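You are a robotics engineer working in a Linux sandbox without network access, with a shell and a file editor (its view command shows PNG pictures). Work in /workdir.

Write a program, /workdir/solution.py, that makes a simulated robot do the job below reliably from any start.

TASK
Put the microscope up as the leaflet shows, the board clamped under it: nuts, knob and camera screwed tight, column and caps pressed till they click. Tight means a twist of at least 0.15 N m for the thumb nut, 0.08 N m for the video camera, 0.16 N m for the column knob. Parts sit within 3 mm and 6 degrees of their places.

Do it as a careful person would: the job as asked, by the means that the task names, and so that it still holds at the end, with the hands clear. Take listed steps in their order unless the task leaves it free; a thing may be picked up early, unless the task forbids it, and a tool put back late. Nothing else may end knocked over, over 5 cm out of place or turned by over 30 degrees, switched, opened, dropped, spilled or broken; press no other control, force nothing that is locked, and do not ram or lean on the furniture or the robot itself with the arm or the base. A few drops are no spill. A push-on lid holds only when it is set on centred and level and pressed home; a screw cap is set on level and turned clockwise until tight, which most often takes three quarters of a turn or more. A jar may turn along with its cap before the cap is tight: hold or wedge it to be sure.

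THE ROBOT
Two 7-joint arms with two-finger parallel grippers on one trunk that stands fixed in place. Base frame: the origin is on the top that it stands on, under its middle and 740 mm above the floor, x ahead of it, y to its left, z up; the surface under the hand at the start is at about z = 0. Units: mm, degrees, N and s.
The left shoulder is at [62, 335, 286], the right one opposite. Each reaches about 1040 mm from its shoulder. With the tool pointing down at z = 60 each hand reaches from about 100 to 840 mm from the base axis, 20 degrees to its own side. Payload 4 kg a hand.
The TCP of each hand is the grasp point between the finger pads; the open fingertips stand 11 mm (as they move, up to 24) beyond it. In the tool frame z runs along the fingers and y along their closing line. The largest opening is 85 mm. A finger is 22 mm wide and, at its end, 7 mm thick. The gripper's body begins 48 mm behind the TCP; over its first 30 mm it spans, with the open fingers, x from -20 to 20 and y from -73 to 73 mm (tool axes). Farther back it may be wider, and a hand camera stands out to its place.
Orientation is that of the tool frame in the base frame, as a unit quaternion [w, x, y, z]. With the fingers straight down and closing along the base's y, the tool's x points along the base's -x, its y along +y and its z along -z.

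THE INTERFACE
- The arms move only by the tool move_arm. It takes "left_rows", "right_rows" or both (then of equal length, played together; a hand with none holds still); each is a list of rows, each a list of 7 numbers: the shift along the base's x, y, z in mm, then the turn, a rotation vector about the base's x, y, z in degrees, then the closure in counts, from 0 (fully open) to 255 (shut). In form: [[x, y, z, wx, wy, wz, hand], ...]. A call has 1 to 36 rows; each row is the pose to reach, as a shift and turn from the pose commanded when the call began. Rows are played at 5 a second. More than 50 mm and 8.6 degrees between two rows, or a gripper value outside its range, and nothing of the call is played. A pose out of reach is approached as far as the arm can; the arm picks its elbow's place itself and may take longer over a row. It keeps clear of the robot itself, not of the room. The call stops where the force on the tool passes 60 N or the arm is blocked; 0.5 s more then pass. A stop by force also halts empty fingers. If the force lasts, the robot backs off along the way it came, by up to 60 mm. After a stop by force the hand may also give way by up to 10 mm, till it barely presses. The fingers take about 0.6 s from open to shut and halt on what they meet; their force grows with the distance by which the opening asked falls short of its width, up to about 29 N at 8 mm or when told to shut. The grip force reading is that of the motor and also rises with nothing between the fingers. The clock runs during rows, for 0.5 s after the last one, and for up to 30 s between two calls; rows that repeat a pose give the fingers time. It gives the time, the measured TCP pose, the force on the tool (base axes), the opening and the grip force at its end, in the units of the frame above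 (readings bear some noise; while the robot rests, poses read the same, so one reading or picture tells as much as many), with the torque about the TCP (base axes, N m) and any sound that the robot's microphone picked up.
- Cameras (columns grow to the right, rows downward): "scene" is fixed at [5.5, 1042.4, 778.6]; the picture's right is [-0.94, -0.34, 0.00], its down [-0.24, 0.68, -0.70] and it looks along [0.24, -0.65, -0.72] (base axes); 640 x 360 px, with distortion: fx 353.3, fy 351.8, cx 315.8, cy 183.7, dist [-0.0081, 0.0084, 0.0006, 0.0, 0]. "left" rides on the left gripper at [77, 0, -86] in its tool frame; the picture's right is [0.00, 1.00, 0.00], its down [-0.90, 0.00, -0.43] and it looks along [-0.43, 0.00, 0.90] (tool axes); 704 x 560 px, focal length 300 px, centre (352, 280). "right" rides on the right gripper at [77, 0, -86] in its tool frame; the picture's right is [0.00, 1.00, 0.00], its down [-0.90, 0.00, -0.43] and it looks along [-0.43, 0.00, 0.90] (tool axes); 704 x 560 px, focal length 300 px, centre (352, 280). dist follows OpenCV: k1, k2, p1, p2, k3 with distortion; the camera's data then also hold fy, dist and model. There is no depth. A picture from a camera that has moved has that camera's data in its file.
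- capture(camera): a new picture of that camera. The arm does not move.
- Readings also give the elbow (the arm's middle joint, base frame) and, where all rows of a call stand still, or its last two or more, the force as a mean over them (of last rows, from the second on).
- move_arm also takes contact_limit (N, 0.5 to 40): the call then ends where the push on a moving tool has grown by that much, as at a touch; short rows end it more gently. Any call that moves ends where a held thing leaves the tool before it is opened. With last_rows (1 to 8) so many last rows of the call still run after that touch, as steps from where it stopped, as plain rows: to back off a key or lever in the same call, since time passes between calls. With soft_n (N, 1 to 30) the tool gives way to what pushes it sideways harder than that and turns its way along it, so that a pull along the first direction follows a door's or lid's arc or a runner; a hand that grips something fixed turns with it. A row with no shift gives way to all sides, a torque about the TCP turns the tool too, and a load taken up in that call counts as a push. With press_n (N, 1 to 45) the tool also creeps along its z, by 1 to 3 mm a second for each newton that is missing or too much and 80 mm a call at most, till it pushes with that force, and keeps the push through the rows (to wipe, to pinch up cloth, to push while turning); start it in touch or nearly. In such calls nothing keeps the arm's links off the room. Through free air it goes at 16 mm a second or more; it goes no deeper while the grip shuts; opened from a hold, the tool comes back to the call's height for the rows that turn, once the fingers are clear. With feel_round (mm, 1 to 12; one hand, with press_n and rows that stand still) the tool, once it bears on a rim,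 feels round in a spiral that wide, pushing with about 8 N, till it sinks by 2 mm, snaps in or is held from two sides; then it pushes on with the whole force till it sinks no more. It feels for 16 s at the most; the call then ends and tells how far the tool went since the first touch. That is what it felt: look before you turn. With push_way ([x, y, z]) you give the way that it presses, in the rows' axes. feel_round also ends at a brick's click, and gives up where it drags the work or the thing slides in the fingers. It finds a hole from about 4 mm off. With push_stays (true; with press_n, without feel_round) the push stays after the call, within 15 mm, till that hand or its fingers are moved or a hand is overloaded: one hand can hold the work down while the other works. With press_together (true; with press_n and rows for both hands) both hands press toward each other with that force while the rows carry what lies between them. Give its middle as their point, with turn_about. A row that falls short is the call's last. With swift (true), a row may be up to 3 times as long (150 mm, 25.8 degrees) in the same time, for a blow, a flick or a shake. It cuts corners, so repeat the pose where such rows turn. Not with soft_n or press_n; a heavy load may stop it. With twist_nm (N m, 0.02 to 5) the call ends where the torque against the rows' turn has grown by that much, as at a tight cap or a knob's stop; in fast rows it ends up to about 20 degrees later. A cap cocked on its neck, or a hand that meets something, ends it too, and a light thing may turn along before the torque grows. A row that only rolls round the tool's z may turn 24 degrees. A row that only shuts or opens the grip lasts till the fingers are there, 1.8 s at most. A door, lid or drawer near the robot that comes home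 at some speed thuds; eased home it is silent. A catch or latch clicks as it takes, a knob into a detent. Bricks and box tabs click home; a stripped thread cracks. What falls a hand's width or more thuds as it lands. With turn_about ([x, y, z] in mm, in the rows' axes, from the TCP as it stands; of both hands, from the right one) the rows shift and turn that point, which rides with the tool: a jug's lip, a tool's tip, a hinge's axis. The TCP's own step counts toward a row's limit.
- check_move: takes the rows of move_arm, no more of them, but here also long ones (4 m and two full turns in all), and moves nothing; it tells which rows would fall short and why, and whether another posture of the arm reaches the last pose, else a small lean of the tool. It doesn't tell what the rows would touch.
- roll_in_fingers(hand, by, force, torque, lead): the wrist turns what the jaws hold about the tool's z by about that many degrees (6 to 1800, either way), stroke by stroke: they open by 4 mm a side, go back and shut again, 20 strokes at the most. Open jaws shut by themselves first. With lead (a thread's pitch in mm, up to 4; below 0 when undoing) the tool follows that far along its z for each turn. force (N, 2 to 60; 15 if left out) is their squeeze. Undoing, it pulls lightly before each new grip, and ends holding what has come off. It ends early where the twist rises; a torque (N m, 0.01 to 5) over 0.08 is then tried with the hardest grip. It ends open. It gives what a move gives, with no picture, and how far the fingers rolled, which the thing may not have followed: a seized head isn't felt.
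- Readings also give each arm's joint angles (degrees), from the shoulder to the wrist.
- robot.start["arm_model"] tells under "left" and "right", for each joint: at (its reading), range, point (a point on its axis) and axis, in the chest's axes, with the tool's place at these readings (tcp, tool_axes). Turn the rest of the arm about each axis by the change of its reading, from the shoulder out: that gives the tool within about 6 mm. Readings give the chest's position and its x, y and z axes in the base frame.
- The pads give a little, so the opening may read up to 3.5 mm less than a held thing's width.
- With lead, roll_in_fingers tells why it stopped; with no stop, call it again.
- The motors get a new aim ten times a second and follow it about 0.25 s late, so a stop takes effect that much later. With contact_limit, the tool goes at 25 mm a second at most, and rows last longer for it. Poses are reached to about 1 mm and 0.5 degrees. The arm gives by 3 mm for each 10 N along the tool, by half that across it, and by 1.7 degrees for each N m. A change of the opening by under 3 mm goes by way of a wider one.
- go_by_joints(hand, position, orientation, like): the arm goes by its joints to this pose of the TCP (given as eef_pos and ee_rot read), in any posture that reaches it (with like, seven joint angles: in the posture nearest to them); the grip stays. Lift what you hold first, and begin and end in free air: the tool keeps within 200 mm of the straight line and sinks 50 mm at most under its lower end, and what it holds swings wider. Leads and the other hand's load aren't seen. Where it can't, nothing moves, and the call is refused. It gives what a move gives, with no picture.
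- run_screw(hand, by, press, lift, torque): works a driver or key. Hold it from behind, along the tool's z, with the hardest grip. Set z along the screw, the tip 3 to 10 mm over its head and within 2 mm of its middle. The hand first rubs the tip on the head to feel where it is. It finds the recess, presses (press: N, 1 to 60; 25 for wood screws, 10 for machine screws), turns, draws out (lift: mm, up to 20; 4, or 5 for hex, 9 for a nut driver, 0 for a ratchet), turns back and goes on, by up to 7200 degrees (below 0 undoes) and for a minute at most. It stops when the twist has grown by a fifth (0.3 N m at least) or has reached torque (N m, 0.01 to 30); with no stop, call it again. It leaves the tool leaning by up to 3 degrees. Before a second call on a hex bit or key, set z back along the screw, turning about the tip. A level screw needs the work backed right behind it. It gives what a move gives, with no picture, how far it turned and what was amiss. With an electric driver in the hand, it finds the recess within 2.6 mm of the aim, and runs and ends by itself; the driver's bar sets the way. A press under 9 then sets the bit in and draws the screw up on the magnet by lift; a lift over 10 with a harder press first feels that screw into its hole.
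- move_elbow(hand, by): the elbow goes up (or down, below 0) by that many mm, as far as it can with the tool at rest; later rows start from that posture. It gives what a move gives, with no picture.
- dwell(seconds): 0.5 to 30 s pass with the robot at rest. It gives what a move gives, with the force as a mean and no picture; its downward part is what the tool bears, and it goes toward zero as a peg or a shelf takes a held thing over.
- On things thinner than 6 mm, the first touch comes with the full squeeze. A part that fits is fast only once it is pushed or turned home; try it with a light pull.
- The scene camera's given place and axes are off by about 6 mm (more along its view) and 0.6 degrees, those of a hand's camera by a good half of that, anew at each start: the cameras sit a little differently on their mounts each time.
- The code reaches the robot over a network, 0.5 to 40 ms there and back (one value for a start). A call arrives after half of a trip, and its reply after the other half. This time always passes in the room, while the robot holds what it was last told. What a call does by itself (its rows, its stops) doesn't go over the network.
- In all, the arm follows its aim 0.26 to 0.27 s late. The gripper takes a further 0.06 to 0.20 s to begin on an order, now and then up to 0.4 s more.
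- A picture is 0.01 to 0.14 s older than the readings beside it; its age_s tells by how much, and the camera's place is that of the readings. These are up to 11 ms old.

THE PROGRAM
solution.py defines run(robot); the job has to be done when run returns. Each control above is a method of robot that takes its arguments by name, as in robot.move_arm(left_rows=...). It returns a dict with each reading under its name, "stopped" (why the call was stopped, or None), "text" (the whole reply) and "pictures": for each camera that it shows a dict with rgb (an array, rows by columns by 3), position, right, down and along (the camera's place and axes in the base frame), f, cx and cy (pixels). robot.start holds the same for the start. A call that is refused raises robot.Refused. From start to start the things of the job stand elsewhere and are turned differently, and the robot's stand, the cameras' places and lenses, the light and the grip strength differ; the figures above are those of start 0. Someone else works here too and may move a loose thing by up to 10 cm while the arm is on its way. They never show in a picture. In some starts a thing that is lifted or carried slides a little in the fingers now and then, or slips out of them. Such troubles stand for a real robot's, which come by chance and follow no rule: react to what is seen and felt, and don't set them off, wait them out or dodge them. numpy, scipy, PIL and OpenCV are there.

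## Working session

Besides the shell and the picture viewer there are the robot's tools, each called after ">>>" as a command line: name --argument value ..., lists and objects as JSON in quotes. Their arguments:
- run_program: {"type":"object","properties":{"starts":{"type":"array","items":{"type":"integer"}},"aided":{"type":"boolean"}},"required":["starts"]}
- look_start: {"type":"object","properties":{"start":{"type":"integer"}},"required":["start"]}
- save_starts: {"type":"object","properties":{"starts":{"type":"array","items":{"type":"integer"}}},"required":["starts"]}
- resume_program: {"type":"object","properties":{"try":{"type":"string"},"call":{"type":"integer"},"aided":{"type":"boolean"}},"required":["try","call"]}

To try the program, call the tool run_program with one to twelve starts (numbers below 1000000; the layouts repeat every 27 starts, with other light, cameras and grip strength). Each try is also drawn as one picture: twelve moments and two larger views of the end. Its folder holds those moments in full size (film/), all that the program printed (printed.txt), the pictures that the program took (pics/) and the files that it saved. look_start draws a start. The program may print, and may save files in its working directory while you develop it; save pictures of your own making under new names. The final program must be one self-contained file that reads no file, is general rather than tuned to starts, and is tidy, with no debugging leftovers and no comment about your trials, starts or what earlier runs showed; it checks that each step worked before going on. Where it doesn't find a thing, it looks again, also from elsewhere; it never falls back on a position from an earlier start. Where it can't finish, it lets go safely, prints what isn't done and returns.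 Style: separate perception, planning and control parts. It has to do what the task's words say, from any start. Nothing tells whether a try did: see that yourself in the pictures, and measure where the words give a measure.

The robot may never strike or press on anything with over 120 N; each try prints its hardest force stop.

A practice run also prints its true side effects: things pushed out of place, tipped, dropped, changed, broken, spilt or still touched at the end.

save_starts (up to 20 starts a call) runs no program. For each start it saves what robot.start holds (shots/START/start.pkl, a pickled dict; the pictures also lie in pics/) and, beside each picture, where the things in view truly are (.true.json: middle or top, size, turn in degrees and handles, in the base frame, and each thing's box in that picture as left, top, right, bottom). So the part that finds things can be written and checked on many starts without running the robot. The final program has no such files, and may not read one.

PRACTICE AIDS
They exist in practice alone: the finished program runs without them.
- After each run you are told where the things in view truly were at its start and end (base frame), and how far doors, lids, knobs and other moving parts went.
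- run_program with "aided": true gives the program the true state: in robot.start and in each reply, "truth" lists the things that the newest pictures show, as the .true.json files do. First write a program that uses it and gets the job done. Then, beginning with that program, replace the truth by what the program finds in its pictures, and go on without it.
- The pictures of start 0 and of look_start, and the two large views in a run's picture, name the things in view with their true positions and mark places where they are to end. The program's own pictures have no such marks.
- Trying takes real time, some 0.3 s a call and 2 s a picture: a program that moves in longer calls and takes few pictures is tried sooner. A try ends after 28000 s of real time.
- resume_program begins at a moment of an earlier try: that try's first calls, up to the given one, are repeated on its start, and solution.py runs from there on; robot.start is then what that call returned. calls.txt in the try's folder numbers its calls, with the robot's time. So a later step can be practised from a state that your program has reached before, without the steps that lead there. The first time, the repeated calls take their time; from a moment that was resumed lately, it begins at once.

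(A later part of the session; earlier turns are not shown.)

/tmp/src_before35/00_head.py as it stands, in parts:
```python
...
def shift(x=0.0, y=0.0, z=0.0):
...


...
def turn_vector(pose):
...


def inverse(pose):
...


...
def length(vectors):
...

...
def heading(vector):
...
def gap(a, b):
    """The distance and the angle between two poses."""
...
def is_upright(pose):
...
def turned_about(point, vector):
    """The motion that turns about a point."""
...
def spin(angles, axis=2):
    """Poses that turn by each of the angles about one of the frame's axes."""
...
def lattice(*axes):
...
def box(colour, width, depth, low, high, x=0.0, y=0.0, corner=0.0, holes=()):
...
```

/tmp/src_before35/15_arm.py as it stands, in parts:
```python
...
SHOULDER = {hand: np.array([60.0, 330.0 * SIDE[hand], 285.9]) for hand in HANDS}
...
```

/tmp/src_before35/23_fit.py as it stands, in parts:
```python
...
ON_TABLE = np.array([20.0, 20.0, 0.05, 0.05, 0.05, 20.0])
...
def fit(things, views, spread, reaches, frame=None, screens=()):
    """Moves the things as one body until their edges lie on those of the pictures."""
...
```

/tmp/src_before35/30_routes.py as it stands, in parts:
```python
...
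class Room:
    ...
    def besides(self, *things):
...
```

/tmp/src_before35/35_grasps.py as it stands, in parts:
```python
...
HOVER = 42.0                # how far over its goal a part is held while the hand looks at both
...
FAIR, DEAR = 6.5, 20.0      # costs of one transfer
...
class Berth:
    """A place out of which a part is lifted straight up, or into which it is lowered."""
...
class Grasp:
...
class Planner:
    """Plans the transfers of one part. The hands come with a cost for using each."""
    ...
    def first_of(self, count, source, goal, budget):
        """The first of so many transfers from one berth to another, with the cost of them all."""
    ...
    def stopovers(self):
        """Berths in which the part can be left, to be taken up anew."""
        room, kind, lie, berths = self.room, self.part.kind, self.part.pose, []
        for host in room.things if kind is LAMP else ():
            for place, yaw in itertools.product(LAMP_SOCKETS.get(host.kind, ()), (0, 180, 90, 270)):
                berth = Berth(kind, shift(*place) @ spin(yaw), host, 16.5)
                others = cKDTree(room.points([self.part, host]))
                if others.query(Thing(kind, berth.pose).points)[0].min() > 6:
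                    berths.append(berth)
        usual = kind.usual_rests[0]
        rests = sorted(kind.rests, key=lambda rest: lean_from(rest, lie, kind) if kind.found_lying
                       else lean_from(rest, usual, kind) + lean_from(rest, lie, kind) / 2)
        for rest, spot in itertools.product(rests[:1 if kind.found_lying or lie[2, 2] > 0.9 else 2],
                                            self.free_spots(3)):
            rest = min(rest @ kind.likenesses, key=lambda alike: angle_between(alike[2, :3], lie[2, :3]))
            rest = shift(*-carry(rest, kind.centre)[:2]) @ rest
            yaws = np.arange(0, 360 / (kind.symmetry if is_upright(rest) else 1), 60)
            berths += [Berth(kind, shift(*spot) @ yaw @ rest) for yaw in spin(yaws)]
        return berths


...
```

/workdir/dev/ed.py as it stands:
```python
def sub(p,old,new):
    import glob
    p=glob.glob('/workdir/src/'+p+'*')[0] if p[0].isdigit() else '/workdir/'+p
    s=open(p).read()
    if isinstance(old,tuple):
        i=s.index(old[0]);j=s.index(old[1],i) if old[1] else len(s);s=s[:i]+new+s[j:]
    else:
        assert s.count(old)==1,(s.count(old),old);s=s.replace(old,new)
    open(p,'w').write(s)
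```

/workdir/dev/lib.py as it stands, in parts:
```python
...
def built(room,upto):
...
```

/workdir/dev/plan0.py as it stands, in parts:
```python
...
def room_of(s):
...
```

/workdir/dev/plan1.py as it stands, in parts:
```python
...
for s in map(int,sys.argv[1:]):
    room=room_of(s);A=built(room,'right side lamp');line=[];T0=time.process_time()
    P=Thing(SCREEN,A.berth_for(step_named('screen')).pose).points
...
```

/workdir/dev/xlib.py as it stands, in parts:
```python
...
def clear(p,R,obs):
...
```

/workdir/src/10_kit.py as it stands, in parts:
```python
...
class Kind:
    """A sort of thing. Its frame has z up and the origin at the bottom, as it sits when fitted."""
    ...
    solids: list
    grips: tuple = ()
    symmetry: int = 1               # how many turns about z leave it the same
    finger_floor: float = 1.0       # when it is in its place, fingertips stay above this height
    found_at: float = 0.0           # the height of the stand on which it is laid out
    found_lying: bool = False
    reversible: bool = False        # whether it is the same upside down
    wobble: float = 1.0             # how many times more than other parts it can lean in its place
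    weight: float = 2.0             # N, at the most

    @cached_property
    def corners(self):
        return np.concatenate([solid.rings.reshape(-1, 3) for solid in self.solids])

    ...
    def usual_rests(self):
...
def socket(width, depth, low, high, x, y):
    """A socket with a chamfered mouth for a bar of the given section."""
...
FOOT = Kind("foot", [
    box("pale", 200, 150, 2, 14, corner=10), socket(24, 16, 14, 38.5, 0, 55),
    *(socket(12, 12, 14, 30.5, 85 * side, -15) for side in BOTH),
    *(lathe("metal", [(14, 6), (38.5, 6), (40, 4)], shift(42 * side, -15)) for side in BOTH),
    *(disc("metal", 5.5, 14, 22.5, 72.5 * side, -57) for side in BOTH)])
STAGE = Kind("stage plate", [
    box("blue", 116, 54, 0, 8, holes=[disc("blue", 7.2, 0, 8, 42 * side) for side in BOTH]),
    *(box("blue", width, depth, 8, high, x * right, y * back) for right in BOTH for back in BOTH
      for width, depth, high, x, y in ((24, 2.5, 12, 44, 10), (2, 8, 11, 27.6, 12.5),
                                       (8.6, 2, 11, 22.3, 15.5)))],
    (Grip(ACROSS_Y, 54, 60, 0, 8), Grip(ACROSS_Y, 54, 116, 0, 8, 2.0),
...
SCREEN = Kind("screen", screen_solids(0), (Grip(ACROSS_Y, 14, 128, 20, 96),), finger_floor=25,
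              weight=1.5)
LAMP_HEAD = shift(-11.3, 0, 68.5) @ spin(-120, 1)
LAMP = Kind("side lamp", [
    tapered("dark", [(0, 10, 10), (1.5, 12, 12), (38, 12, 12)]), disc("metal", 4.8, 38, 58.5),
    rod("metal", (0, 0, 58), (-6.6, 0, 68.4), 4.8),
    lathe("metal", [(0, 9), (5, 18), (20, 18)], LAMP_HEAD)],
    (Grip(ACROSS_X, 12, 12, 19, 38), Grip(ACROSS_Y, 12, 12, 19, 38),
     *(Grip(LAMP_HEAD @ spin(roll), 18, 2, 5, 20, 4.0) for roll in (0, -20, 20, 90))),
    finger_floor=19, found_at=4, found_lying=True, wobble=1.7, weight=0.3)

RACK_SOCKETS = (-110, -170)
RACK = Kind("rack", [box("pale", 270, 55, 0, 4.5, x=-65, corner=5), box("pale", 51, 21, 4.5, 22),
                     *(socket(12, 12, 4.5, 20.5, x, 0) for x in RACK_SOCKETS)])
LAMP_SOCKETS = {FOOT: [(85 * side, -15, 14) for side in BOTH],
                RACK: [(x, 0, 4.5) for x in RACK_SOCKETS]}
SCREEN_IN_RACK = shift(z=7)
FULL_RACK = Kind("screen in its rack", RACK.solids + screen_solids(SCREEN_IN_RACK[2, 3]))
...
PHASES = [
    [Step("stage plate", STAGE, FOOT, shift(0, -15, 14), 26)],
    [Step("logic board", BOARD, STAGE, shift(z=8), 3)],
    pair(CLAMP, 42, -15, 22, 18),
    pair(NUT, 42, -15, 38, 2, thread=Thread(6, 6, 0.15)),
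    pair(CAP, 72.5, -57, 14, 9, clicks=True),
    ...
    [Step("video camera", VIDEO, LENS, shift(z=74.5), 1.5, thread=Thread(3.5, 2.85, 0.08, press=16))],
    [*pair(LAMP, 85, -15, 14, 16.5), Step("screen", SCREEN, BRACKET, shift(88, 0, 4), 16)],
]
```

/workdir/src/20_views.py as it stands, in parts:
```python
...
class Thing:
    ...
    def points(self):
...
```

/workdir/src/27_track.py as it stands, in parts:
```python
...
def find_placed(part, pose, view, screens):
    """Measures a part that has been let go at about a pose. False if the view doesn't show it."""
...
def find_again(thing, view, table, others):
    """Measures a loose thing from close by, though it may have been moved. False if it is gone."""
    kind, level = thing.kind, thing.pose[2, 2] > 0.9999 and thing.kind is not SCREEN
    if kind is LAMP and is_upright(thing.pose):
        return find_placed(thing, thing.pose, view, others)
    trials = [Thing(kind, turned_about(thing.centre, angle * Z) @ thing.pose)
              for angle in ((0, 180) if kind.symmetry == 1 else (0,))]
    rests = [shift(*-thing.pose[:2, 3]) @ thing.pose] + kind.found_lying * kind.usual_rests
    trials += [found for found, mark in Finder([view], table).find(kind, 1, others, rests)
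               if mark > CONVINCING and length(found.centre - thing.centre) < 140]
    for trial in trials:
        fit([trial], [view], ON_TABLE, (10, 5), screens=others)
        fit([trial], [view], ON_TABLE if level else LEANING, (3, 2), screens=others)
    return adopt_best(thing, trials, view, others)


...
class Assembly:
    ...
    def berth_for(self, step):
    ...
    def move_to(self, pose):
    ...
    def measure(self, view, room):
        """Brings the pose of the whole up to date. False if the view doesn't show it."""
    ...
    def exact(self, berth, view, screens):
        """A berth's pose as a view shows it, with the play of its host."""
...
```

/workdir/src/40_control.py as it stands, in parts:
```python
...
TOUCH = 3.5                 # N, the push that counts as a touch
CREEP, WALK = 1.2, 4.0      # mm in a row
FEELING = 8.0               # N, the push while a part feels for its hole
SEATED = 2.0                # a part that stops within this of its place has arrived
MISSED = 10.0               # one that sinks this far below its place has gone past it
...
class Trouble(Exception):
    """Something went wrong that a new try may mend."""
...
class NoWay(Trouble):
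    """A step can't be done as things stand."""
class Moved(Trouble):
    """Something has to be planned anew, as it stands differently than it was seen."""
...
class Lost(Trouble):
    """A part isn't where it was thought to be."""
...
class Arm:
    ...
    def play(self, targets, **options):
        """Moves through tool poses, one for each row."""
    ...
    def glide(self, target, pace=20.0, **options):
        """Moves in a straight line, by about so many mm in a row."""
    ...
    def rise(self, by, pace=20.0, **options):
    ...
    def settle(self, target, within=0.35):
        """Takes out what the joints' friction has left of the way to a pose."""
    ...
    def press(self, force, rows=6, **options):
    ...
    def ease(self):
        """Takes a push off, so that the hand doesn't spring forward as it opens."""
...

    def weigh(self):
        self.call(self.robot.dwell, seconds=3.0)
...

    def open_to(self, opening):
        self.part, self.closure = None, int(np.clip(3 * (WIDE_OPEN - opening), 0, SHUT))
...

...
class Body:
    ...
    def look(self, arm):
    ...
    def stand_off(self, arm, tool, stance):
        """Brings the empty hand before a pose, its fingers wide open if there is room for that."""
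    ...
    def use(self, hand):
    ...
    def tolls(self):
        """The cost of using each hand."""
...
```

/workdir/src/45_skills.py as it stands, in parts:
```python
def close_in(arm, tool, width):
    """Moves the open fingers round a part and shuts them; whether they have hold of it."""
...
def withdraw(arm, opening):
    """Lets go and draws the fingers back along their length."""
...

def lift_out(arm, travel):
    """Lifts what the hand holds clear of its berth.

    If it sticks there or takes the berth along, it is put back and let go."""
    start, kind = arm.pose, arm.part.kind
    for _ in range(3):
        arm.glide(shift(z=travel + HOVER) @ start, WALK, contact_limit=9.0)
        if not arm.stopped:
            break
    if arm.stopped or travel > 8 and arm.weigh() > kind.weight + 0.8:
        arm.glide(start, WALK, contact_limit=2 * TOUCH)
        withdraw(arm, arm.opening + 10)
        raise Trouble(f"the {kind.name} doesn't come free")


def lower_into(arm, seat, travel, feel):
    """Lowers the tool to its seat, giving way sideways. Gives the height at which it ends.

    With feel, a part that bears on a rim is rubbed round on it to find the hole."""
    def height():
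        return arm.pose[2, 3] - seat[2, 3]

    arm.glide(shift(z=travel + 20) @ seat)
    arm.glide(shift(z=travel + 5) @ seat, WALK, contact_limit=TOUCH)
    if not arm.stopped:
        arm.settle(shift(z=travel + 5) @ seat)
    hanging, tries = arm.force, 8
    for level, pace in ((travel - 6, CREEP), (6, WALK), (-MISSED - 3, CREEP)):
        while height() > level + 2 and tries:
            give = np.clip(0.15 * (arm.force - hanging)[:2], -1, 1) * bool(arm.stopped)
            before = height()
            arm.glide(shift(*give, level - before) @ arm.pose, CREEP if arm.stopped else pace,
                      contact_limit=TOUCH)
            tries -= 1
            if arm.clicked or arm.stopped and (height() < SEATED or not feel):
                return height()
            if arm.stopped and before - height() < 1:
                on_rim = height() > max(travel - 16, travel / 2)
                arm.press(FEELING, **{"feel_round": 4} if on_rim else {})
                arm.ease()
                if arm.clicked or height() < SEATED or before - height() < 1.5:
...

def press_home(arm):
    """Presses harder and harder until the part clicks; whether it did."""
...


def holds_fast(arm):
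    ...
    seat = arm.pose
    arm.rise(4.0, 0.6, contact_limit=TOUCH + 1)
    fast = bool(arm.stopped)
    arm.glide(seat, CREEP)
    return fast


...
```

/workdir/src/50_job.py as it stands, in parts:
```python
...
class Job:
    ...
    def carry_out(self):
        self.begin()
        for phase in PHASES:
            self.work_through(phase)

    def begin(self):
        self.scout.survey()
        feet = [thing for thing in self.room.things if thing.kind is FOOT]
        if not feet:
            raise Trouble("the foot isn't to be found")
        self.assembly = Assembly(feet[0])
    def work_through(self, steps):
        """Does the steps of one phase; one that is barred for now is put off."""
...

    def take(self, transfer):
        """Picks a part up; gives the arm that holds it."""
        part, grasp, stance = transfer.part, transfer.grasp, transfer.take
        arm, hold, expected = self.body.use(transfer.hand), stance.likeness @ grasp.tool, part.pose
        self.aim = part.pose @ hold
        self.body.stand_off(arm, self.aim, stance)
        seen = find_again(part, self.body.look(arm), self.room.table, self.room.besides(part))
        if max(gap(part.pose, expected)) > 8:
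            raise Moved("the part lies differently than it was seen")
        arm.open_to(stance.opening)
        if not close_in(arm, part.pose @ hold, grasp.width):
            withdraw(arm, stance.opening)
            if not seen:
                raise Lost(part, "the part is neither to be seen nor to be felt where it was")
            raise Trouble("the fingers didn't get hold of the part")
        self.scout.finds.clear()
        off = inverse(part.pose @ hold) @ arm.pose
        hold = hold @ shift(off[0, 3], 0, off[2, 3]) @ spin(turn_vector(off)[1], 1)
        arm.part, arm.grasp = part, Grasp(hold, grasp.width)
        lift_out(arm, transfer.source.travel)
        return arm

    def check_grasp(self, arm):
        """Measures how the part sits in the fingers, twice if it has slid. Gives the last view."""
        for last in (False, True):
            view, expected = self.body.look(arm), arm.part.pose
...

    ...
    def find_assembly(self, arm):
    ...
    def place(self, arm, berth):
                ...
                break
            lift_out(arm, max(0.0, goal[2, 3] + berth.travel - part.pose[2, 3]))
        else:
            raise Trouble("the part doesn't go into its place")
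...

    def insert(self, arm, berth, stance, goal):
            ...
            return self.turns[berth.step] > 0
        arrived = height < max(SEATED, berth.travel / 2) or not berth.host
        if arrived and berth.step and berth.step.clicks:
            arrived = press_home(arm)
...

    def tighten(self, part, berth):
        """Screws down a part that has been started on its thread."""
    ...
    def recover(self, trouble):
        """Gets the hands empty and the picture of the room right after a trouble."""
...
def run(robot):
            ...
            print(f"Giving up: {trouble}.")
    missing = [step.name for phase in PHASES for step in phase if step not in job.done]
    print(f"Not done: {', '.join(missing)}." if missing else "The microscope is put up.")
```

```bash
cd /workdir && cat > /tmp/e.py <<'E'
exec(open('dev/ed.py').read())
sub('10',',\n              weight=1.5)',',\n              wobble=2.5)')
sub('10',', weight=0.3)',')')
sub('10','''    weight: float = 2.0             # N, at the most
''','')
sub('10',('RACK_SOCKETS = ','SCREEN_IN_RACK ='),'''RACK = Kind("rack", [box("pale", 270, 55, 0, 4.5, x=-65, corner=5), box("pale", 51, 21, 4.5, 22),
                     *(socket(12, 12, 4.5, 20.5, x, 0) for x in (-110, -170))])
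''')
sub('10','''shift(88, 0, 4), 16)],
]
''','''shift(88, 0, 4), 16)],
]
STEPS = [step for phase in PHASES for step in phase]


def steps_with(kind):
    return [step for step in STEPS if step.kind is kind]


def place_on_foot(step):
    host = np.eye(4) if step.host is FOOT else place_on_foot(steps_with(step.host)[0])
    return host @ step.place
''')
sub('35',('        for host in room.things if kind is LAMP','        usual = kind.usual_rests[0]'),'''        feet = [thing for thing in room.things if thing.kind is FOOT and kind is LAMP]
        for foot, step, yaw in itertools.product(feet, steps_with(kind), (0, 180, 90, 270)):
            berth = Berth(kind, step.place @ spin(yaw), foot, step.travel)
            others = cKDTree(room.points([self.part, foot]))
            if others.query(Thing(kind, berth.pose).points)[0].min() > 6:
                berths.append(berth)
''')
s=open('src/35_grasps.py').read()
open('src/35_grasps.py','w').write(s+'''

def way_aside(room, assembly):
    """A short, free way for the foot if the screen would else come too near an arm's base."""
    screen = Thing(SCREEN, assembly.foot.pose @ place_on_foot(steps_with(SCREEN)[0]))
    outline_from_above = cKDTree(screen.points[:, :2])
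    ways = lattice(np.arange(-36, 37, 4.0), np.arange(-36, 37, 4.0), [0.0])
    to_axes = np.min([outline_from_above.query((axis - ways)[:, :2])[0]
                      for axis in SHOULDER.values()], 0)
    if to_axes[length(ways).argmin()] > SHOULDER_RADIUS + 3:
        return None
    ways = ways[(to_axes > SHOULDER_RADIUS + 13) & (length(ways) < 38)]
    others = cKDTree(room.points(assembly.things))
    gaps = np.array([others.query(assembly.foot.points + way)[0].min() for way in ways])
    merits = np.where(gaps > 10, np.minimum(gaps, 30) - length(ways) / 3, -np.inf)
    return ways[merits.argmax()] if np.isfinite(merits).any() else None
''')
sub('35','TILTS = ','SHOULDER_RADIUS = 67.0      # how far an arm\'s base stands out from its axis as it swings\nTILTS = ')
sub('40',('    def weigh','    def open_to'),'')
sub('27',('    kind, level = thing.kind','    rests = [shift(*-thing'),'''    kind, level = thing.kind, thing.pose[2, 2] > 0.9999
    if kind is LAMP and is_upright(thing.pose):
        return find_placed(thing, thing.pose, view, others)
    trials = [Thing(kind, turned_about(thing.centre, angle * Z) @ thing.pose)
              for angle in ((0, 180) if kind.symmetry == 1 else (0,))]
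''')
sub('27','''    for trial in trials:
        fit([trial], [view], ON_TABLE, (10, 5), screens=others)
''','''    for trial in trials:
        if kind is SCREEN and gap(trial.pose, thing.pose)[1] > 90:
            trial.pose = trial.pose @ spin(180)     # from above its two faces can't be told apart
        fit([trial], [view], ON_TABLE, (10, 5), screens=others)
''')
sub('45',('def lift_out','def press_home'),'''def lift_out(arm, travel):
    """Lifts what the hand holds clear of its berth; whether it came free."""
    start = arm.pose
    for _ in range(3):
        arm.glide(shift(z=travel + HOVER) @ start, WALK, contact_limit=9.0)
        if not arm.stopped:
            return True
    return False


def likeliest_hole(taps):
    """Where a chamfered hole lies, to judge by the places round its mouth at which taps ended."""
    holes = lattice(np.arange(-6, 6.1, 0.5), np.arange(-6, 6.1, 0.5))
    off = length(holes[:, None] - taps[:, :2])
    rims = taps[:, 2] + 1.6 * np.maximum(3.2 - off, 0)
    misfits = (len(taps) * rims.var(1) / 0.8 ** 2 + (rims.mean(1) / 2.0) ** 2
               + 6 * np.exp(-(off / 0.9) ** 2).sum(1) + (length(holes) / 2.2) ** 2)
    return holes[misfits.argmin()]


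def tap_in(arm, mouth):
    """Seeks a hole by light taps with a part that would swing if it were rubbed round on the rim."""
    taps = []
    for _ in range(14):
        arm.rise(mouth[2, 3] - 8 - arm.pose[2, 3], CREEP, contact_limit=TOUCH)
        taps.append((arm.pose - mouth)[:3, 3])
        if not arm.stopped or taps[-1][2] < -6:
            return True
        arm.play([shift(z=2 - min(taps[-1][2], -1)) @ arm.pose])
        over = shift(*likeliest_hole(np.array(taps)), (arm.pose - mouth)[2, 3]) @ mouth
        arm.glide(over)
        arm.settle(over, 0.6)
    return False


def lower_into(arm, seat, travel, feel):
    """Lowers the tool to its seat, giving way sideways. Gives the height at which it ends.

    With feel, a part that bears on a rim is tapped or rubbed round on it to find the hole."""
    def height():
        return arm.pose[2, 3] - seat[2, 3]

    arm.glide(shift(z=travel + 20) @ seat)
    arm.glide(shift(z=travel + 5) @ seat, WALK, contact_limit=TOUCH)
    if not arm.stopped:
        arm.settle(shift(z=travel + 5) @ seat)
    hanging, tries, shaky = arm.force, 8, arm.part.kind.wobble > 1
    if feel and shaky and not tap_in(arm, shift(z=travel) @ seat):
        return height()
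    for level, pace in ((travel - 6, CREEP), (6, WALK), (-MISSED - 3, CREEP)):
        while height() > level + 2 and tries:
            give = np.clip(0.15 * (arm.force - hanging)[:2], -1, 1) * bool(arm.stopped)
            before = height()
            arm.glide(shift(*give, level - before) @ arm.pose, CREEP if arm.stopped else pace,
                      contact_limit=TOUCH)
            tries -= 1
            if arm.clicked or arm.stopped and (height() < SEATED or not feel):
                return height()
            if arm.stopped and before - height() < 1:
                on_rim = height() > max(travel - 16, travel / 2, 2 * SEATED) and not shaky
                arm.press(FEELING, **{"feel_round": 4} if on_rim else {})
                arm.ease()
                if arm.clicked or height() < SEATED or before - height() < 1.5:
                    return height()
    return height()


''')
sub('45','''    arm.rise(4.0, 0.6, contact_limit=TOUCH + 1)
    fast = bool(arm.stopped)
''','''    arm.rise(7.0, 0.7, contact_limit=TOUCH + 1)
    fast = bool(arm.stopped) or arm.pose[2, 3] < seat[2, 3] + 3.5
''')
sub('50','''        for phase in PHASES:
            self.work_through(phase)
''','''        for phase in PHASES:
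            self.work_through(phase)
            try:
                self.make_room()
            except Trouble as trouble:
                print(f"making room: {trouble}")
                self.recover(trouble)
''')
sub('50',('    def take(self, transfer)','    def check_grasp'),'''    def take(self, transfer):
        """Picks a part up; gives the arm that holds it."""
        part, grasp, stance = transfer.part, transfer.grasp, transfer.take
        arm, hold, expected = self.body.use(transfer.hand), stance.likeness @ grasp.tool, part.pose
        self.aim = part.pose @ hold
        self.body.stand_off(arm, self.aim, stance)
        seen = find_again(part, self.body.look(arm), self.room.table, self.room.besides(part))
        if max(gap(part.pose, expected)) > 8:
            raise Moved("the part lies differently than it was seen")
        arm.open_to(stance.opening)
        if not close_in(arm, part.pose @ hold, grasp.width):
            withdraw(arm, stance.opening)
            if not seen:
                raise Lost(part, "the part is neither to be seen nor to be felt where it was")
            raise Trouble("the fingers didn't get hold of the part")
        self.scout.finds.clear()
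        off = inverse(part.pose @ hold) @ arm.pose
        hold = hold @ shift(off[0, 3], 0, off[2, 3]) @ spin(turn_vector(off)[1], 1)
        arm.part, arm.grasp = part, Grasp(hold, grasp.width)
        if not lift_out(arm, transfer.source.travel):
            withdraw(arm, stance.opening)
            raise Trouble("the part doesn't come free")
        return arm

''')
sub('50','''            lift_out(arm, max(0.0, goal[2, 3] + berth.travel - part.pose[2, 3]))
        else:''','''            if not lift_out(arm, max(0.0, goal[2, 3] + berth.travel - part.pose[2, 3])):
                if gap(part.pose, goal)[0] < 3 * SEATED:
                    break       # it has caught after all
                withdraw(arm, stance.opening)
                raise Trouble("the part has jammed on its way")
        else:''')
sub('50','''        arrived = height < max(SEATED, berth.travel / 2) or not berth.host
''','''        falls_home = berth.travel / 2 if berth.travel > 20 else np.clip(berth.travel / 2, SEATED, 4.5)
        arrived = height < falls_home or not berth.host
''')
sub('50',('    def tighten','        arm.open_to(stance.opening)\n        tight'),'''    def come_to(self, part, berth):
        """Brings a hand before a fitted part. Gives the plan for gripping it, and its berth's pose."""
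        transfer = Planner(self.room, self.body.tolls(), part).transfer(berth, berth, 2 * DEAR)
        if not transfer:
            raise NoWay(f"no hand can get at the {part.kind.name}")
        arm, hold = self.body.use(transfer.hand), transfer.take.likeness @ transfer.grasp.tool
        self.aim = berth.pose @ hold
        self.body.stand_off(arm, self.aim, transfer.take)
        view = self.body.look(arm)
        if not self.assembly.measure(view, self.room):
            self.find_assembly(arm)
            raise Trouble("the microscope wasn't where it was seen")
        if max(gap(berth.pose @ hold, self.aim)) > 8:
            raise Moved("the microscope stands differently than it was seen")
        arm.open_to(transfer.take.opening)
        return transfer, self.assembly.exact(berth, view, self.room.things)

    def make_room(self):
        """Draws the foot aside by its stage plate if the screen would have no room."""
        way, step = way_aside(self.room, self.assembly), steps_with(STAGE)[0]
        if way is None:
            return
        transfer, pose = self.come_to(self.assembly.parts[step], self.assembly.berth_for(step))
        arm, grasp = self.body.arms[transfer.hand], transfer.grasp
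        if close_in(arm, pose @ transfer.take.likeness @ grasp.tool, grasp.width):
            start = arm.pose
            arm.glide(shift(*way) @ start, CREEP, contact_limit=25.0)
            self.assembly.move_to(arm.pose @ inverse(start) @ self.assembly.foot.pose)
        withdraw(arm, transfer.take.opening)
        self.assembly.measure(self.body.look(arm), self.room)

    def tighten(self, part, berth):
        """Screws down a part that has been started on its thread."""
        transfer, axis = self.come_to(part, berth)
        arm, stance, width = self.body.arms[transfer.hand], transfer.take, transfer.grasp.width
        hold, step, thread = stance.likeness @ transfer.grasp.tool, berth.step, berth.thread
''')
sub('50','        arm.open_to(stance.opening)\n        tight','        tight')
sub('50','for phase in PHASES for step in phase if','for step in STEPS if')
E
python /tmp/e.py; cat dev/mkx; sed -i '2d' dev/plan1.py; sed -i "s/room=room_of(s);A=built/room=room_of(s);A=built(room,'logic board');w=way_aside(room,A);print('way',w) if w is not None else 0;A.move_to(shift(*(w if w is not None else [0]))@A.foot.pose);A=built/" dev/plan1.py
cat > /tmp/t.py <<'E'
exec(open('/workdir/dev/plan0.py').read().split('def plan_all')[0])
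room=room_of(13);A=built(room,'right side lamp');print(A.foot.pose[:2,3],heading(A.foot.pose[:3,0]))
for st in PHASES[-1][:2]:
  for t in [t for t in room.things if t.kind is LAMP]:
    P=Planner(room,{'left':0,'right':0},t);g=A.berth_for(st)
    for n in (1,2,3,4):
        t0=time.process_time();tr=P.first_of(n,P.source,g,np.inf)
        if tr: break
    print(st.name,t.centre,t.pose[2,1].round(),n,tr and tr.cost,'%.0fs'%(time.process_time()-t0),flush=True)
E
(timeout 300 python /tmp/t.py > /tmp/o1 2>&1 & python dev/plan1.py 23 20 16; wait); cat /tmp/o1
```

```text
#!/bin/bash
# mkx file : src + trace + experiment
cd /workdir; { cat src/[0-9]*.py; echo; echo "RESUME='';STOP_AT='';DROP=0;TMAX=9000"; cat dev/trace.py; cat $1; } > solution.py; python -c "import solution"
way [24.  4.  0.]
23 20s base 80 other 31 20S(13) 10h!(39) 11t(37) 6!(13)
20 8s base 73 other 24 18S(97) 8!(97) 11t(44) 7!(13)
16 9s base 79 other 30 15S(97) 7h!(48) 11t(37) 6!(97)
[178.17  11.82] 1.4329316400569618
right side lamp [ 490.48 -407.13    8.  ] 1.0 3 25.194074967894416 9s
right side lamp [ 409.49 -211.01   11.89] 1.0 2 17.63917612113284 6s
left side lamp [ 490.48 -407.13    8.  ] 1.0 3 27.629295066552267 5s
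left side lamp [ 409.49 -211.01   11.89] 1.0 2 21.97412947844144 2s
```

```bash
cd /workdir && ls && wc -l src/*.py && cat mk && cat dev/mkx && df -h . | tail -1 && ls runs 2>/dev/null | head -80
```

```text
ctx
dev
dims.txt
lg
mk
pics
runs
shots
sm
solution.py
src
start0
tr
view
   239 src/00_head.py
   299 src/10_kit.py
   119 src/15_arm.py
   264 src/20_views.py
   117 src/23_fit.py
   232 src/25_find.py
   191 src/27_track.py
   198 src/30_routes.py
   327 src/35_grasps.py
   232 src/40_control.py
   148 src/45_skills.py
   382 src/50_job.py
  2748 total
#!/bin/bash
# mk [resume state file] [stop at step]
cd /workdir; { cat src/[0-9]*.py; echo; echo "RESUME='${1:+/workdir/runs/}$1';STOP_AT='$2';DROP=${DROP:-0};TMAX=${TMAX:-2900}"; cat dev/trace.py; } > solution.py; python -c "import solution" && python -m pyflakes solution.py 2>/dev/null | grep -v "imported but"
true
#!/bin/bash
# mkx file : src + trace + experiment
cd /workdir; { cat src/[0-9]*.py; echo; echo "RESUME='';STOP_AT='';DROP=0;TMAX=9000"; cat dev/trace.py; cat $1; } > solution.py; python -c "import solution"
/dev/vda        252G  6.5G   75G   9% /
029_start14
029_start15
029_start16
029_start17
029_start18
029_start19
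029_start20
029_start21
029_start22
029_start25
030_start108
030_start109
030_start110
030_start111
030_start112
030_start113
030_start114
030_start116
030_start117
030_start118
031_start109
032_start109
033_start114
034_start223
034_start227
034_start228
034_start229
034_start230
034_start231
034_start233
034_start239
034_start240
034_start242
035_start227
035_start297
035_start298
035_start299
035_start300
035_start317
035_start318
035_start319
035_start320
035_start322
```

```bash
cd /workdir && cat src/50_job.py
```

```text
# ======================================================================================
# The job
# ======================================================================================

TRIES_PER_STEP = 14


class Scout:
    """Takes the hand cameras round the table to learn where things are."""

    def __init__(self, body):
        self.body, self.room = body, body.room
        self.views = []         # those of the survey
        self.finds = []         # where parts were found that no hand has got hold of since

    def view_from(self, hand, joints):
        """A view from a posture, or None if that isn't over the table or has no room."""
        if self.room.table.depth_of(chain(hand, joints)[2][:3, 3]) < -40:
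            return None
        arm = self.body.use(hand)
        return self.body.look(arm) if self.body.visit(arm, joints) else None

    def survey(self):
        """Finds the table, the kit on it and whatever else stands there."""
        body, room, views = self.body, self.room, self.views
        for arm in body.arms.values():
            arm.rise(max(0.0, LOOKING_HEIGHT - arm.pose[2, 3]))
        for offset in (0.0, 0.5):
            for hand in ("right", "left"):
                for joints in survey_postures(hand, offset):
                    views += filter(None, [self.view_from(hand, joints)])
                    room.table = Table(body.first_views + views)
            things = find_kit(views, room.table)
            kinds = [thing.kind for thing in things]
            if all(kinds.count(kind) == count for kind, count in LAID_OUT.items() if kind is not LEAFLET):
                break
        for thing in things:
            room.things += [Thing(kind, thing.pose @ place)
                            for kind, place in COMES_WITH.get(thing.kind, [(thing.kind, np.eye(4))])]
        room.clutter, room.surveyed = find_clutter(views, room.table, room.things), True

    def views_round(self, place, height, hands):
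        """Views of a place from up to four sides, taken with the tool about so high above it."""
        postures = {hand: postures_round(hand, place, height) for hand in hands}
        postures = {hand: [side[self.body.has_room(self.body.arms[hand], side)] for side in sides]
                    for hand, sides in postures.items()}
        hand = max(hands, key=lambda hand: sum(map(len, postures[hand])) / 8 - self.body.tolls()[hand])
        arm = self.body.use(hand)
        return [self.body.look(arm) for side in postures[hand]
                if any(self.body.travel(arm, joints) for joints in side[:3])]

    def sweeps(self, near, hands):
        """Sets of views, each with a place that it shows: first round one, then ever farther off."""
        yield self.views_round(near * (1, 1, 0), LOOKING_HEIGHT - 40, hands), near
        stops = [(hand, joints) for hand in hands for offset in (0.0, 0.5)
                 for joints in survey_postures(hand, offset)]
        places = np.array([chain(*stop)[2][:3, 3] for stop in stops])
        left = [k for k in np.argsort(length(places - near)) if self.room.table.depth_of(places[k]) > -40]
        while left:
            own = [k for k in left if stops[k][0] == stops[left[0]][0]]
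            group = sorted(own, key=lambda k: length(places[k] - places[own[0]]))[:4]
            left = [k for k in left if k not in group]
            yield list(filter(None, [self.view_from(*stops[k]) for k in group])), places[group].mean(0)

    def seek_foot(self, near, hand):
        for views, _ in self.sweeps(near, [hand]):
            for foot, mark in Finder(views, self.room.table).find(FOOT, 1, []) if views else ():
                if mark > CONVINCING:
                    return foot
        raise DeadEnd("the foot isn't to be found")

    def sightings(self, kind, near, guesses, hands):
        """Whatever looks like a part that has gone astray, with the views that show it.

        What stood there already at the survey comes last."""
        old = []
        for views, place in self.sweeps(near, hands):
            for thing, mark in find_fallen(kind, views, self.room, place, guesses):
                aside = length((thing.centre - near)[:2]) > 30
                if aside and (agreement(thing, self.views) or 0.0) > mark / 3:
                    old.append((mark, thing, views))
                else:
                    yield thing, views
        yield from (entry[1:] for entry in sorted(old, key=lambda entry: -entry[0])[:8])

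    def seek(self, kind, near, guesses):
        """Looks for a part that has gone astray, and makes sure of it from close by."""
        hands = [hand for hand in HANDS if self.body.cameras[hand].calibrated] or HANDS
        checked = []
        for rough, views in self.sightings(kind, near, guesses, hands):
            place = rough.centre
            if sum(length(place - spot) < 40 for spot in 2 * checked + self.finds) > 1:
                continue
            checked.append(place)
            views = self.views_round(place, 90 + kind.radius, hands) or views
            for thing, mark in find_fallen(kind, views, self.room, place, [rough.pose], 50.0)[:1]:
                if mark > RECOGNISED:
                    self.finds.append(thing.centre)
                    return thing
        return None


class Job:
    """Fits the parts one by one and mends what goes wrong on the way."""

    def __init__(self, robot):
        self.body = Body(robot)
        self.room, self.scout = self.body.room, Scout(self.body)
        self.assembly = None
        self.done = []
        self.last_seen = {}     # for each kind, the part that went astray as it was last known
        self.turns = {}         # for each step, how far its part has been screwed on
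        self.aim = None         # the tool pose that was last aimed for

    def carry_out(self):
        self.begin()
        for phase in PHASES:
            self.work_through(phase)
            try:
                self.make_room()
            except Trouble as trouble:
                print(f"making room: {trouble}")
                self.recover(trouble)

    def begin(self):
        self.scout.survey()
        feet = [thing for thing in self.room.things if thing.kind is FOOT]
        if not feet:
            raise Trouble("the foot isn't to be found")
        self.assembly = Assembly(feet[0])

    def work_through(self, steps):
        """Does the steps of one phase; one that is barred for now is put off."""
        for tries_left in range(TRIES_PER_STEP * len(steps), -1, -1):
            steps = [step for step in steps if step not in self.done]
            if not steps:
                return
            if not tries_left:
                raise DeadEnd(f"the {steps[0].name} couldn't be fitted")
            try:
                self.advance(steps[0])
            except Trouble as trouble:
                print(f"{steps[0].name}: {trouble}")
                self.recover(trouble)
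                if isinstance(trouble, NoWay):
                    steps.append(steps.pop(0))

    def advance(self, step):
        """Does a step, or at least brings its part to where the next try can do it."""
        goal, fitted = self.assembly.berth_for(step), self.assembly.parts
        parts = [] if step in fitted else self.loose(goal)
        for part in parts:
            if is_at(part, goal.pose) and not (step.clicks or step.thread):
                fitted[step], part.pose = part, goal.pose
        if step not in fitted:
            transfer = plan_transfer(self.room, self.body.tolls(), parts, goal)
            if not transfer:
                self.forget(parts[-1])
                raise NoWay("no hand can bring the part to its place")
            self.place(self.take(transfer), transfer.goal)
        if step in fitted:
            if step.thread:
                self.tighten(fitted[step], goal)
            self.done.append(step)
            self.room.mishaps.clear()
            print(f"{step.name}: done")

    def forget(self, part):
        self.room.things.remove(part)
        self.last_seen[part.kind] = part

    def loose(self, berth):
        """The parts for a berth that aren't fitted yet; seeks one if one is missing."""
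        kind = berth.kind
        if sum(thing.kind is kind for thing in self.room.things) < LAID_OUT.get(kind, 1):
            last = self.last_seen.get(kind, Thing(kind, berth.pose))
            on_its_way = [shift(z=rise) @ berth.pose for rise in np.arange(0, berth.travel + 5, 10)]
            self.room.things += filter(None, [self.scout.seek(kind, last.centre, [last.pose, *on_its_way])])
        parts = [thing for thing in self.room.besides(*self.assembly.things) if thing.kind is kind]
        if not parts:
            raise DeadEnd(f"the {kind.name} isn't to be found")
        return parts

    def take(self, transfer):
        """Picks a part up; gives the arm that holds it."""
        part, grasp, stance = transfer.part, transfer.grasp, transfer.take
        arm, hold, expected = self.body.use(transfer.hand), stance.likeness @ grasp.tool, part.pose
        self.aim = part.pose @ hold
        self.body.stand_off(arm, self.aim, stance)
        seen = find_again(part, self.body.look(arm), self.room.table, self.room.besides(part))
        if max(gap(part.pose, expected)) > 8:
            raise Moved("the part lies differently than it was seen")
        arm.open_to(stance.opening)
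        if not close_in(arm, part.pose @ hold, grasp.width):
            withdraw(arm, stance.opening)
            if not seen:
                raise Lost(part, "the part is neither to be seen nor to be felt where it was")
            raise Trouble("the fingers didn't get hold of the part")
        self.scout.finds.clear()
        off = inverse(part.pose @ hold) @ arm.pose
        hold = hold @ shift(off[0, 3], 0, off[2, 3]) @ spin(turn_vector(off)[1], 1)
        arm.part, arm.grasp = part, Grasp(hold, grasp.width)
        if not lift_out(arm, transfer.source.travel):
            withdraw(arm, stance.opening)
            raise Trouble("the part doesn't come free")
        return arm

    def check_grasp(self, arm):
        """Measures how the part sits in the fingers, twice if it has slid. Gives the last view."""
        for last in (False, True):
            view, expected = self.body.look(arm), arm.part.pose
            seen = find_held(arm.part, view, arm.pose, arm.opening)
            if last or seen and max(gap(arm.part.pose, expected)) < 6:
                arm.grasp = Grasp(inverse(arm.part.pose) @ arm.pose, arm.grasp.width)
                return view
            arm.rise(40.0, WALK, contact_limit=TOUCH)

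    def hover(self, arm, berth):
        """Holds the part over a berth and measures both. Gives the stance and the part's goal."""
        for _ in range(4):
            approach = Approach(self.body.obstacles(arm), berth, leeway=LEAST_ROOM)
            stance = approach.stance(arm.grasp, is_flipped(arm.joints))
            if not stance:
                raise Trouble("the part can't be put in its place as it is held")
            self.aim = berth.pose @ stance.likeness @ arm.grasp.tool
            self.body.go(arm, shift(z=berth.travel + HOVER) @ self.aim, stance.joints)
            view = self.check_grasp(arm)
            if berth.host in self.assembly.things and not self.assembly.measure(view, self.room):
                self.find_assembly(arm)
            elif max(gap(self.aim, berth.pose @ stance.likeness @ arm.grasp.tool)) < 6:
                return stance, self.assembly.exact(berth, view, self.room.things) @ stance.likeness
        raise Trouble("the part and its place can't be brought in line")

    def find_assembly(self, arm):
        self.assembly.move_to(self.scout.seek_foot(self.assembly.foot.centre, arm.hand).pose)

    def place(self, arm, berth):
        """Puts the held part into a berth, lets go and checks that it sits there."""
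        part, step = arm.part, berth.step
        for _ in range(3):
            stance, goal = self.hover(arm, berth)
            if self.insert(arm, berth, stance, goal):
                break
            if not lift_out(arm, max(0.0, goal[2, 3] + berth.travel - part.pose[2, 3])):
                if gap(part.pose, goal)[0] < 3 * SEATED:
                    break       # it has caught after all
                withdraw(arm, stance.opening)
                raise Trouble("the part has jammed on its way")
        else:
            raise Trouble("the part doesn't go into its place")
        withdraw(arm, stance.opening)
        if not step:
            part.pose = goal
            return
        view = self.body.look(arm)
        self.assembly.measure(view, self.room)
        goal = self.assembly.exact(berth, view, self.room.things) @ stance.likeness
        if not (step.clicks or step.thread):
            if not find_placed(part, goal, view, self.room.besides(part)):
                raise Lost(part, "the part isn't to be seen in its place")
            if not is_at(part, goal):
                raise Trouble("the part doesn't sit in its place")
        part.pose = berth.pose
        self.assembly.parts[step] = part

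    def insert(self, arm, berth, stance, goal):
        """Lowers the held part to its goal and fastens it as far as one grasp can."""
        arm.clicked = False
        height = lower_into(arm, goal @ arm.grasp.tool, berth.travel, feel=bool(berth.host))
        if berth.host and height < -MISSED and not arm.clicked:
            return False
        if berth.thread:
            self.turns[berth.step] = start_thread(arm, goal, stance.stroke, berth.thread)
            return self.turns[berth.step] > 0
        falls_home = berth.travel / 2 if berth.travel > 20 else np.clip(berth.travel / 2, SEATED, 4.5)
        arrived = height < falls_home or not berth.host
        if arrived and berth.step and berth.step.clicks:
            arrived = press_home(arm)
        arm.ease()
        return arrived

    def come_to(self, part, berth):
        """Brings a hand before a fitted part. Gives the plan for gripping it, and its berth's pose."""
        transfer = Planner(self.room, self.body.tolls(), part).transfer(berth, berth, 2 * DEAR)
        if not transfer:
            raise NoWay(f"no hand can get at the {part.kind.name}")
        arm, hold = self.body.use(transfer.hand), transfer.take.likeness @ transfer.grasp.tool
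        self.aim = berth.pose @ hold
        self.body.stand_off(arm, self.aim, transfer.take)
        view = self.body.look(arm)
        if not self.assembly.measure(view, self.room):
            self.find_assembly(arm)
            raise Trouble("the microscope wasn't where it was seen")
        if max(gap(berth.pose @ hold, self.aim)) > 8:
            raise Moved("the microscope stands differently than it was seen")
        arm.open_to(transfer.take.opening)
        return transfer, self.assembly.exact(berth, view, self.room.things)

    def make_room(self):
        """Draws the foot aside by its stage plate if the screen would have no room."""
        way, step = way_aside(self.room, self.assembly), steps_with(STAGE)[0]
        if way is None:
            return
        transfer, pose = self.come_to(self.assembly.parts[step], self.assembly.berth_for(step))
        arm, grasp = self.body.arms[transfer.hand], transfer.grasp
        if close_in(arm, pose @ transfer.take.likeness @ grasp.tool, grasp.width):
            start = arm.pose
            arm.glide(shift(*way) @ start, CREEP, contact_limit=25.0)
            self.assembly.move_to(arm.pose @ inverse(start) @ self.assembly.foot.pose)
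        withdraw(arm, transfer.take.opening)
        self.assembly.measure(self.body.look(arm), self.room)

    def tighten(self, part, berth):
        """Screws down a part that has been started on its thread."""
        transfer, axis = self.come_to(part, berth)
        arm, stance, width = self.body.arms[transfer.hand], transfer.take, transfer.grasp.width
        hold, step, thread = stance.likeness @ transfer.grasp.tool, berth.step, berth.thread
        tight = False
        if close_in(arm, shift(z=-thread.depth_after(self.turns[step])) @ axis @ hold, width):
            tight, self.turns[step] = screw_down(arm, axis, axis @ hold, stance, width, thread,
                                                 self.turns[step])
            fast = tight or arm.shut_on(width) and (thread.press or holds_fast(arm))
        else:
            fast = arm.opening > width / 2
        withdraw(arm, stance.opening)
        if not fast:
            del self.assembly.parts[step]
            raise Lost(part, "the part has come off its thread")
        part.pose = berth.pose @ shift(z=-thread.depth_after(self.turns[step]))
        if not tight:
            raise Trouble("the part didn't get tight")

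    def recover(self, trouble):
        """Gets the hands empty and the picture of the room right after a trouble."""
        if isinstance(trouble, Lost):
            self.forget(trouble.part)
        elif not isinstance(trouble, (Moved, NoWay)) and self.aim is not None:
            self.room.mishaps.append(self.aim)
        for arm in self.body.arms.values():
            try:
                if arm.part:
                    self.set_down(arm)
            except Lost as lost:
                self.forget(lost.part)
            if arm.closure == SHUT:
                arm.rise(HOVER, WALK)
                arm.open_to(arm.grasp.width if arm.grasp else WIDE_OPEN)

    def set_down(self, arm):
        """Leaves the held part at a free place; if it can't rest there, just as it is held."""
        part, planner = arm.part, Planner(self.room, {}, arm.part)
        berths = (berth for berth in planner.stopovers
                  if planner.approach(arm.hand, berth).stance(arm.grasp, is_flipped(arm.joints)))
        for berth in itertools.islice(berths, 3):
            try:
                return self.place(arm, berth)
            except Trouble as trouble:
                if not arm.part:
                    raise Lost(part, str(trouble)) from None
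        for spot in planner.free_spots(3):
            tool = shift(*spot + (part.kind.radius + HOVER) * Z - part.centre) @ arm.pose
            if self.body.visit(arm, posture(arm.hand, tool, is_flipped(arm.joints))):
                break
        let_down(arm)
        return self.forget(part)

    def finish(self):
        for arm in self.body.arms.values():
            self.body.park(arm)


def run(robot):
    job = Job(robot)
    for stage in (job.carry_out, job.finish):
        try:
            stage()
        except (Trouble, DeadEnd) as trouble:
            print(f"Giving up: {trouble}.")
    missing = [step.name for step in STEPS if step not in job.done]
    print(f"Not done: {', '.join(missing)}." if missing else "The microscope is put up.")
```

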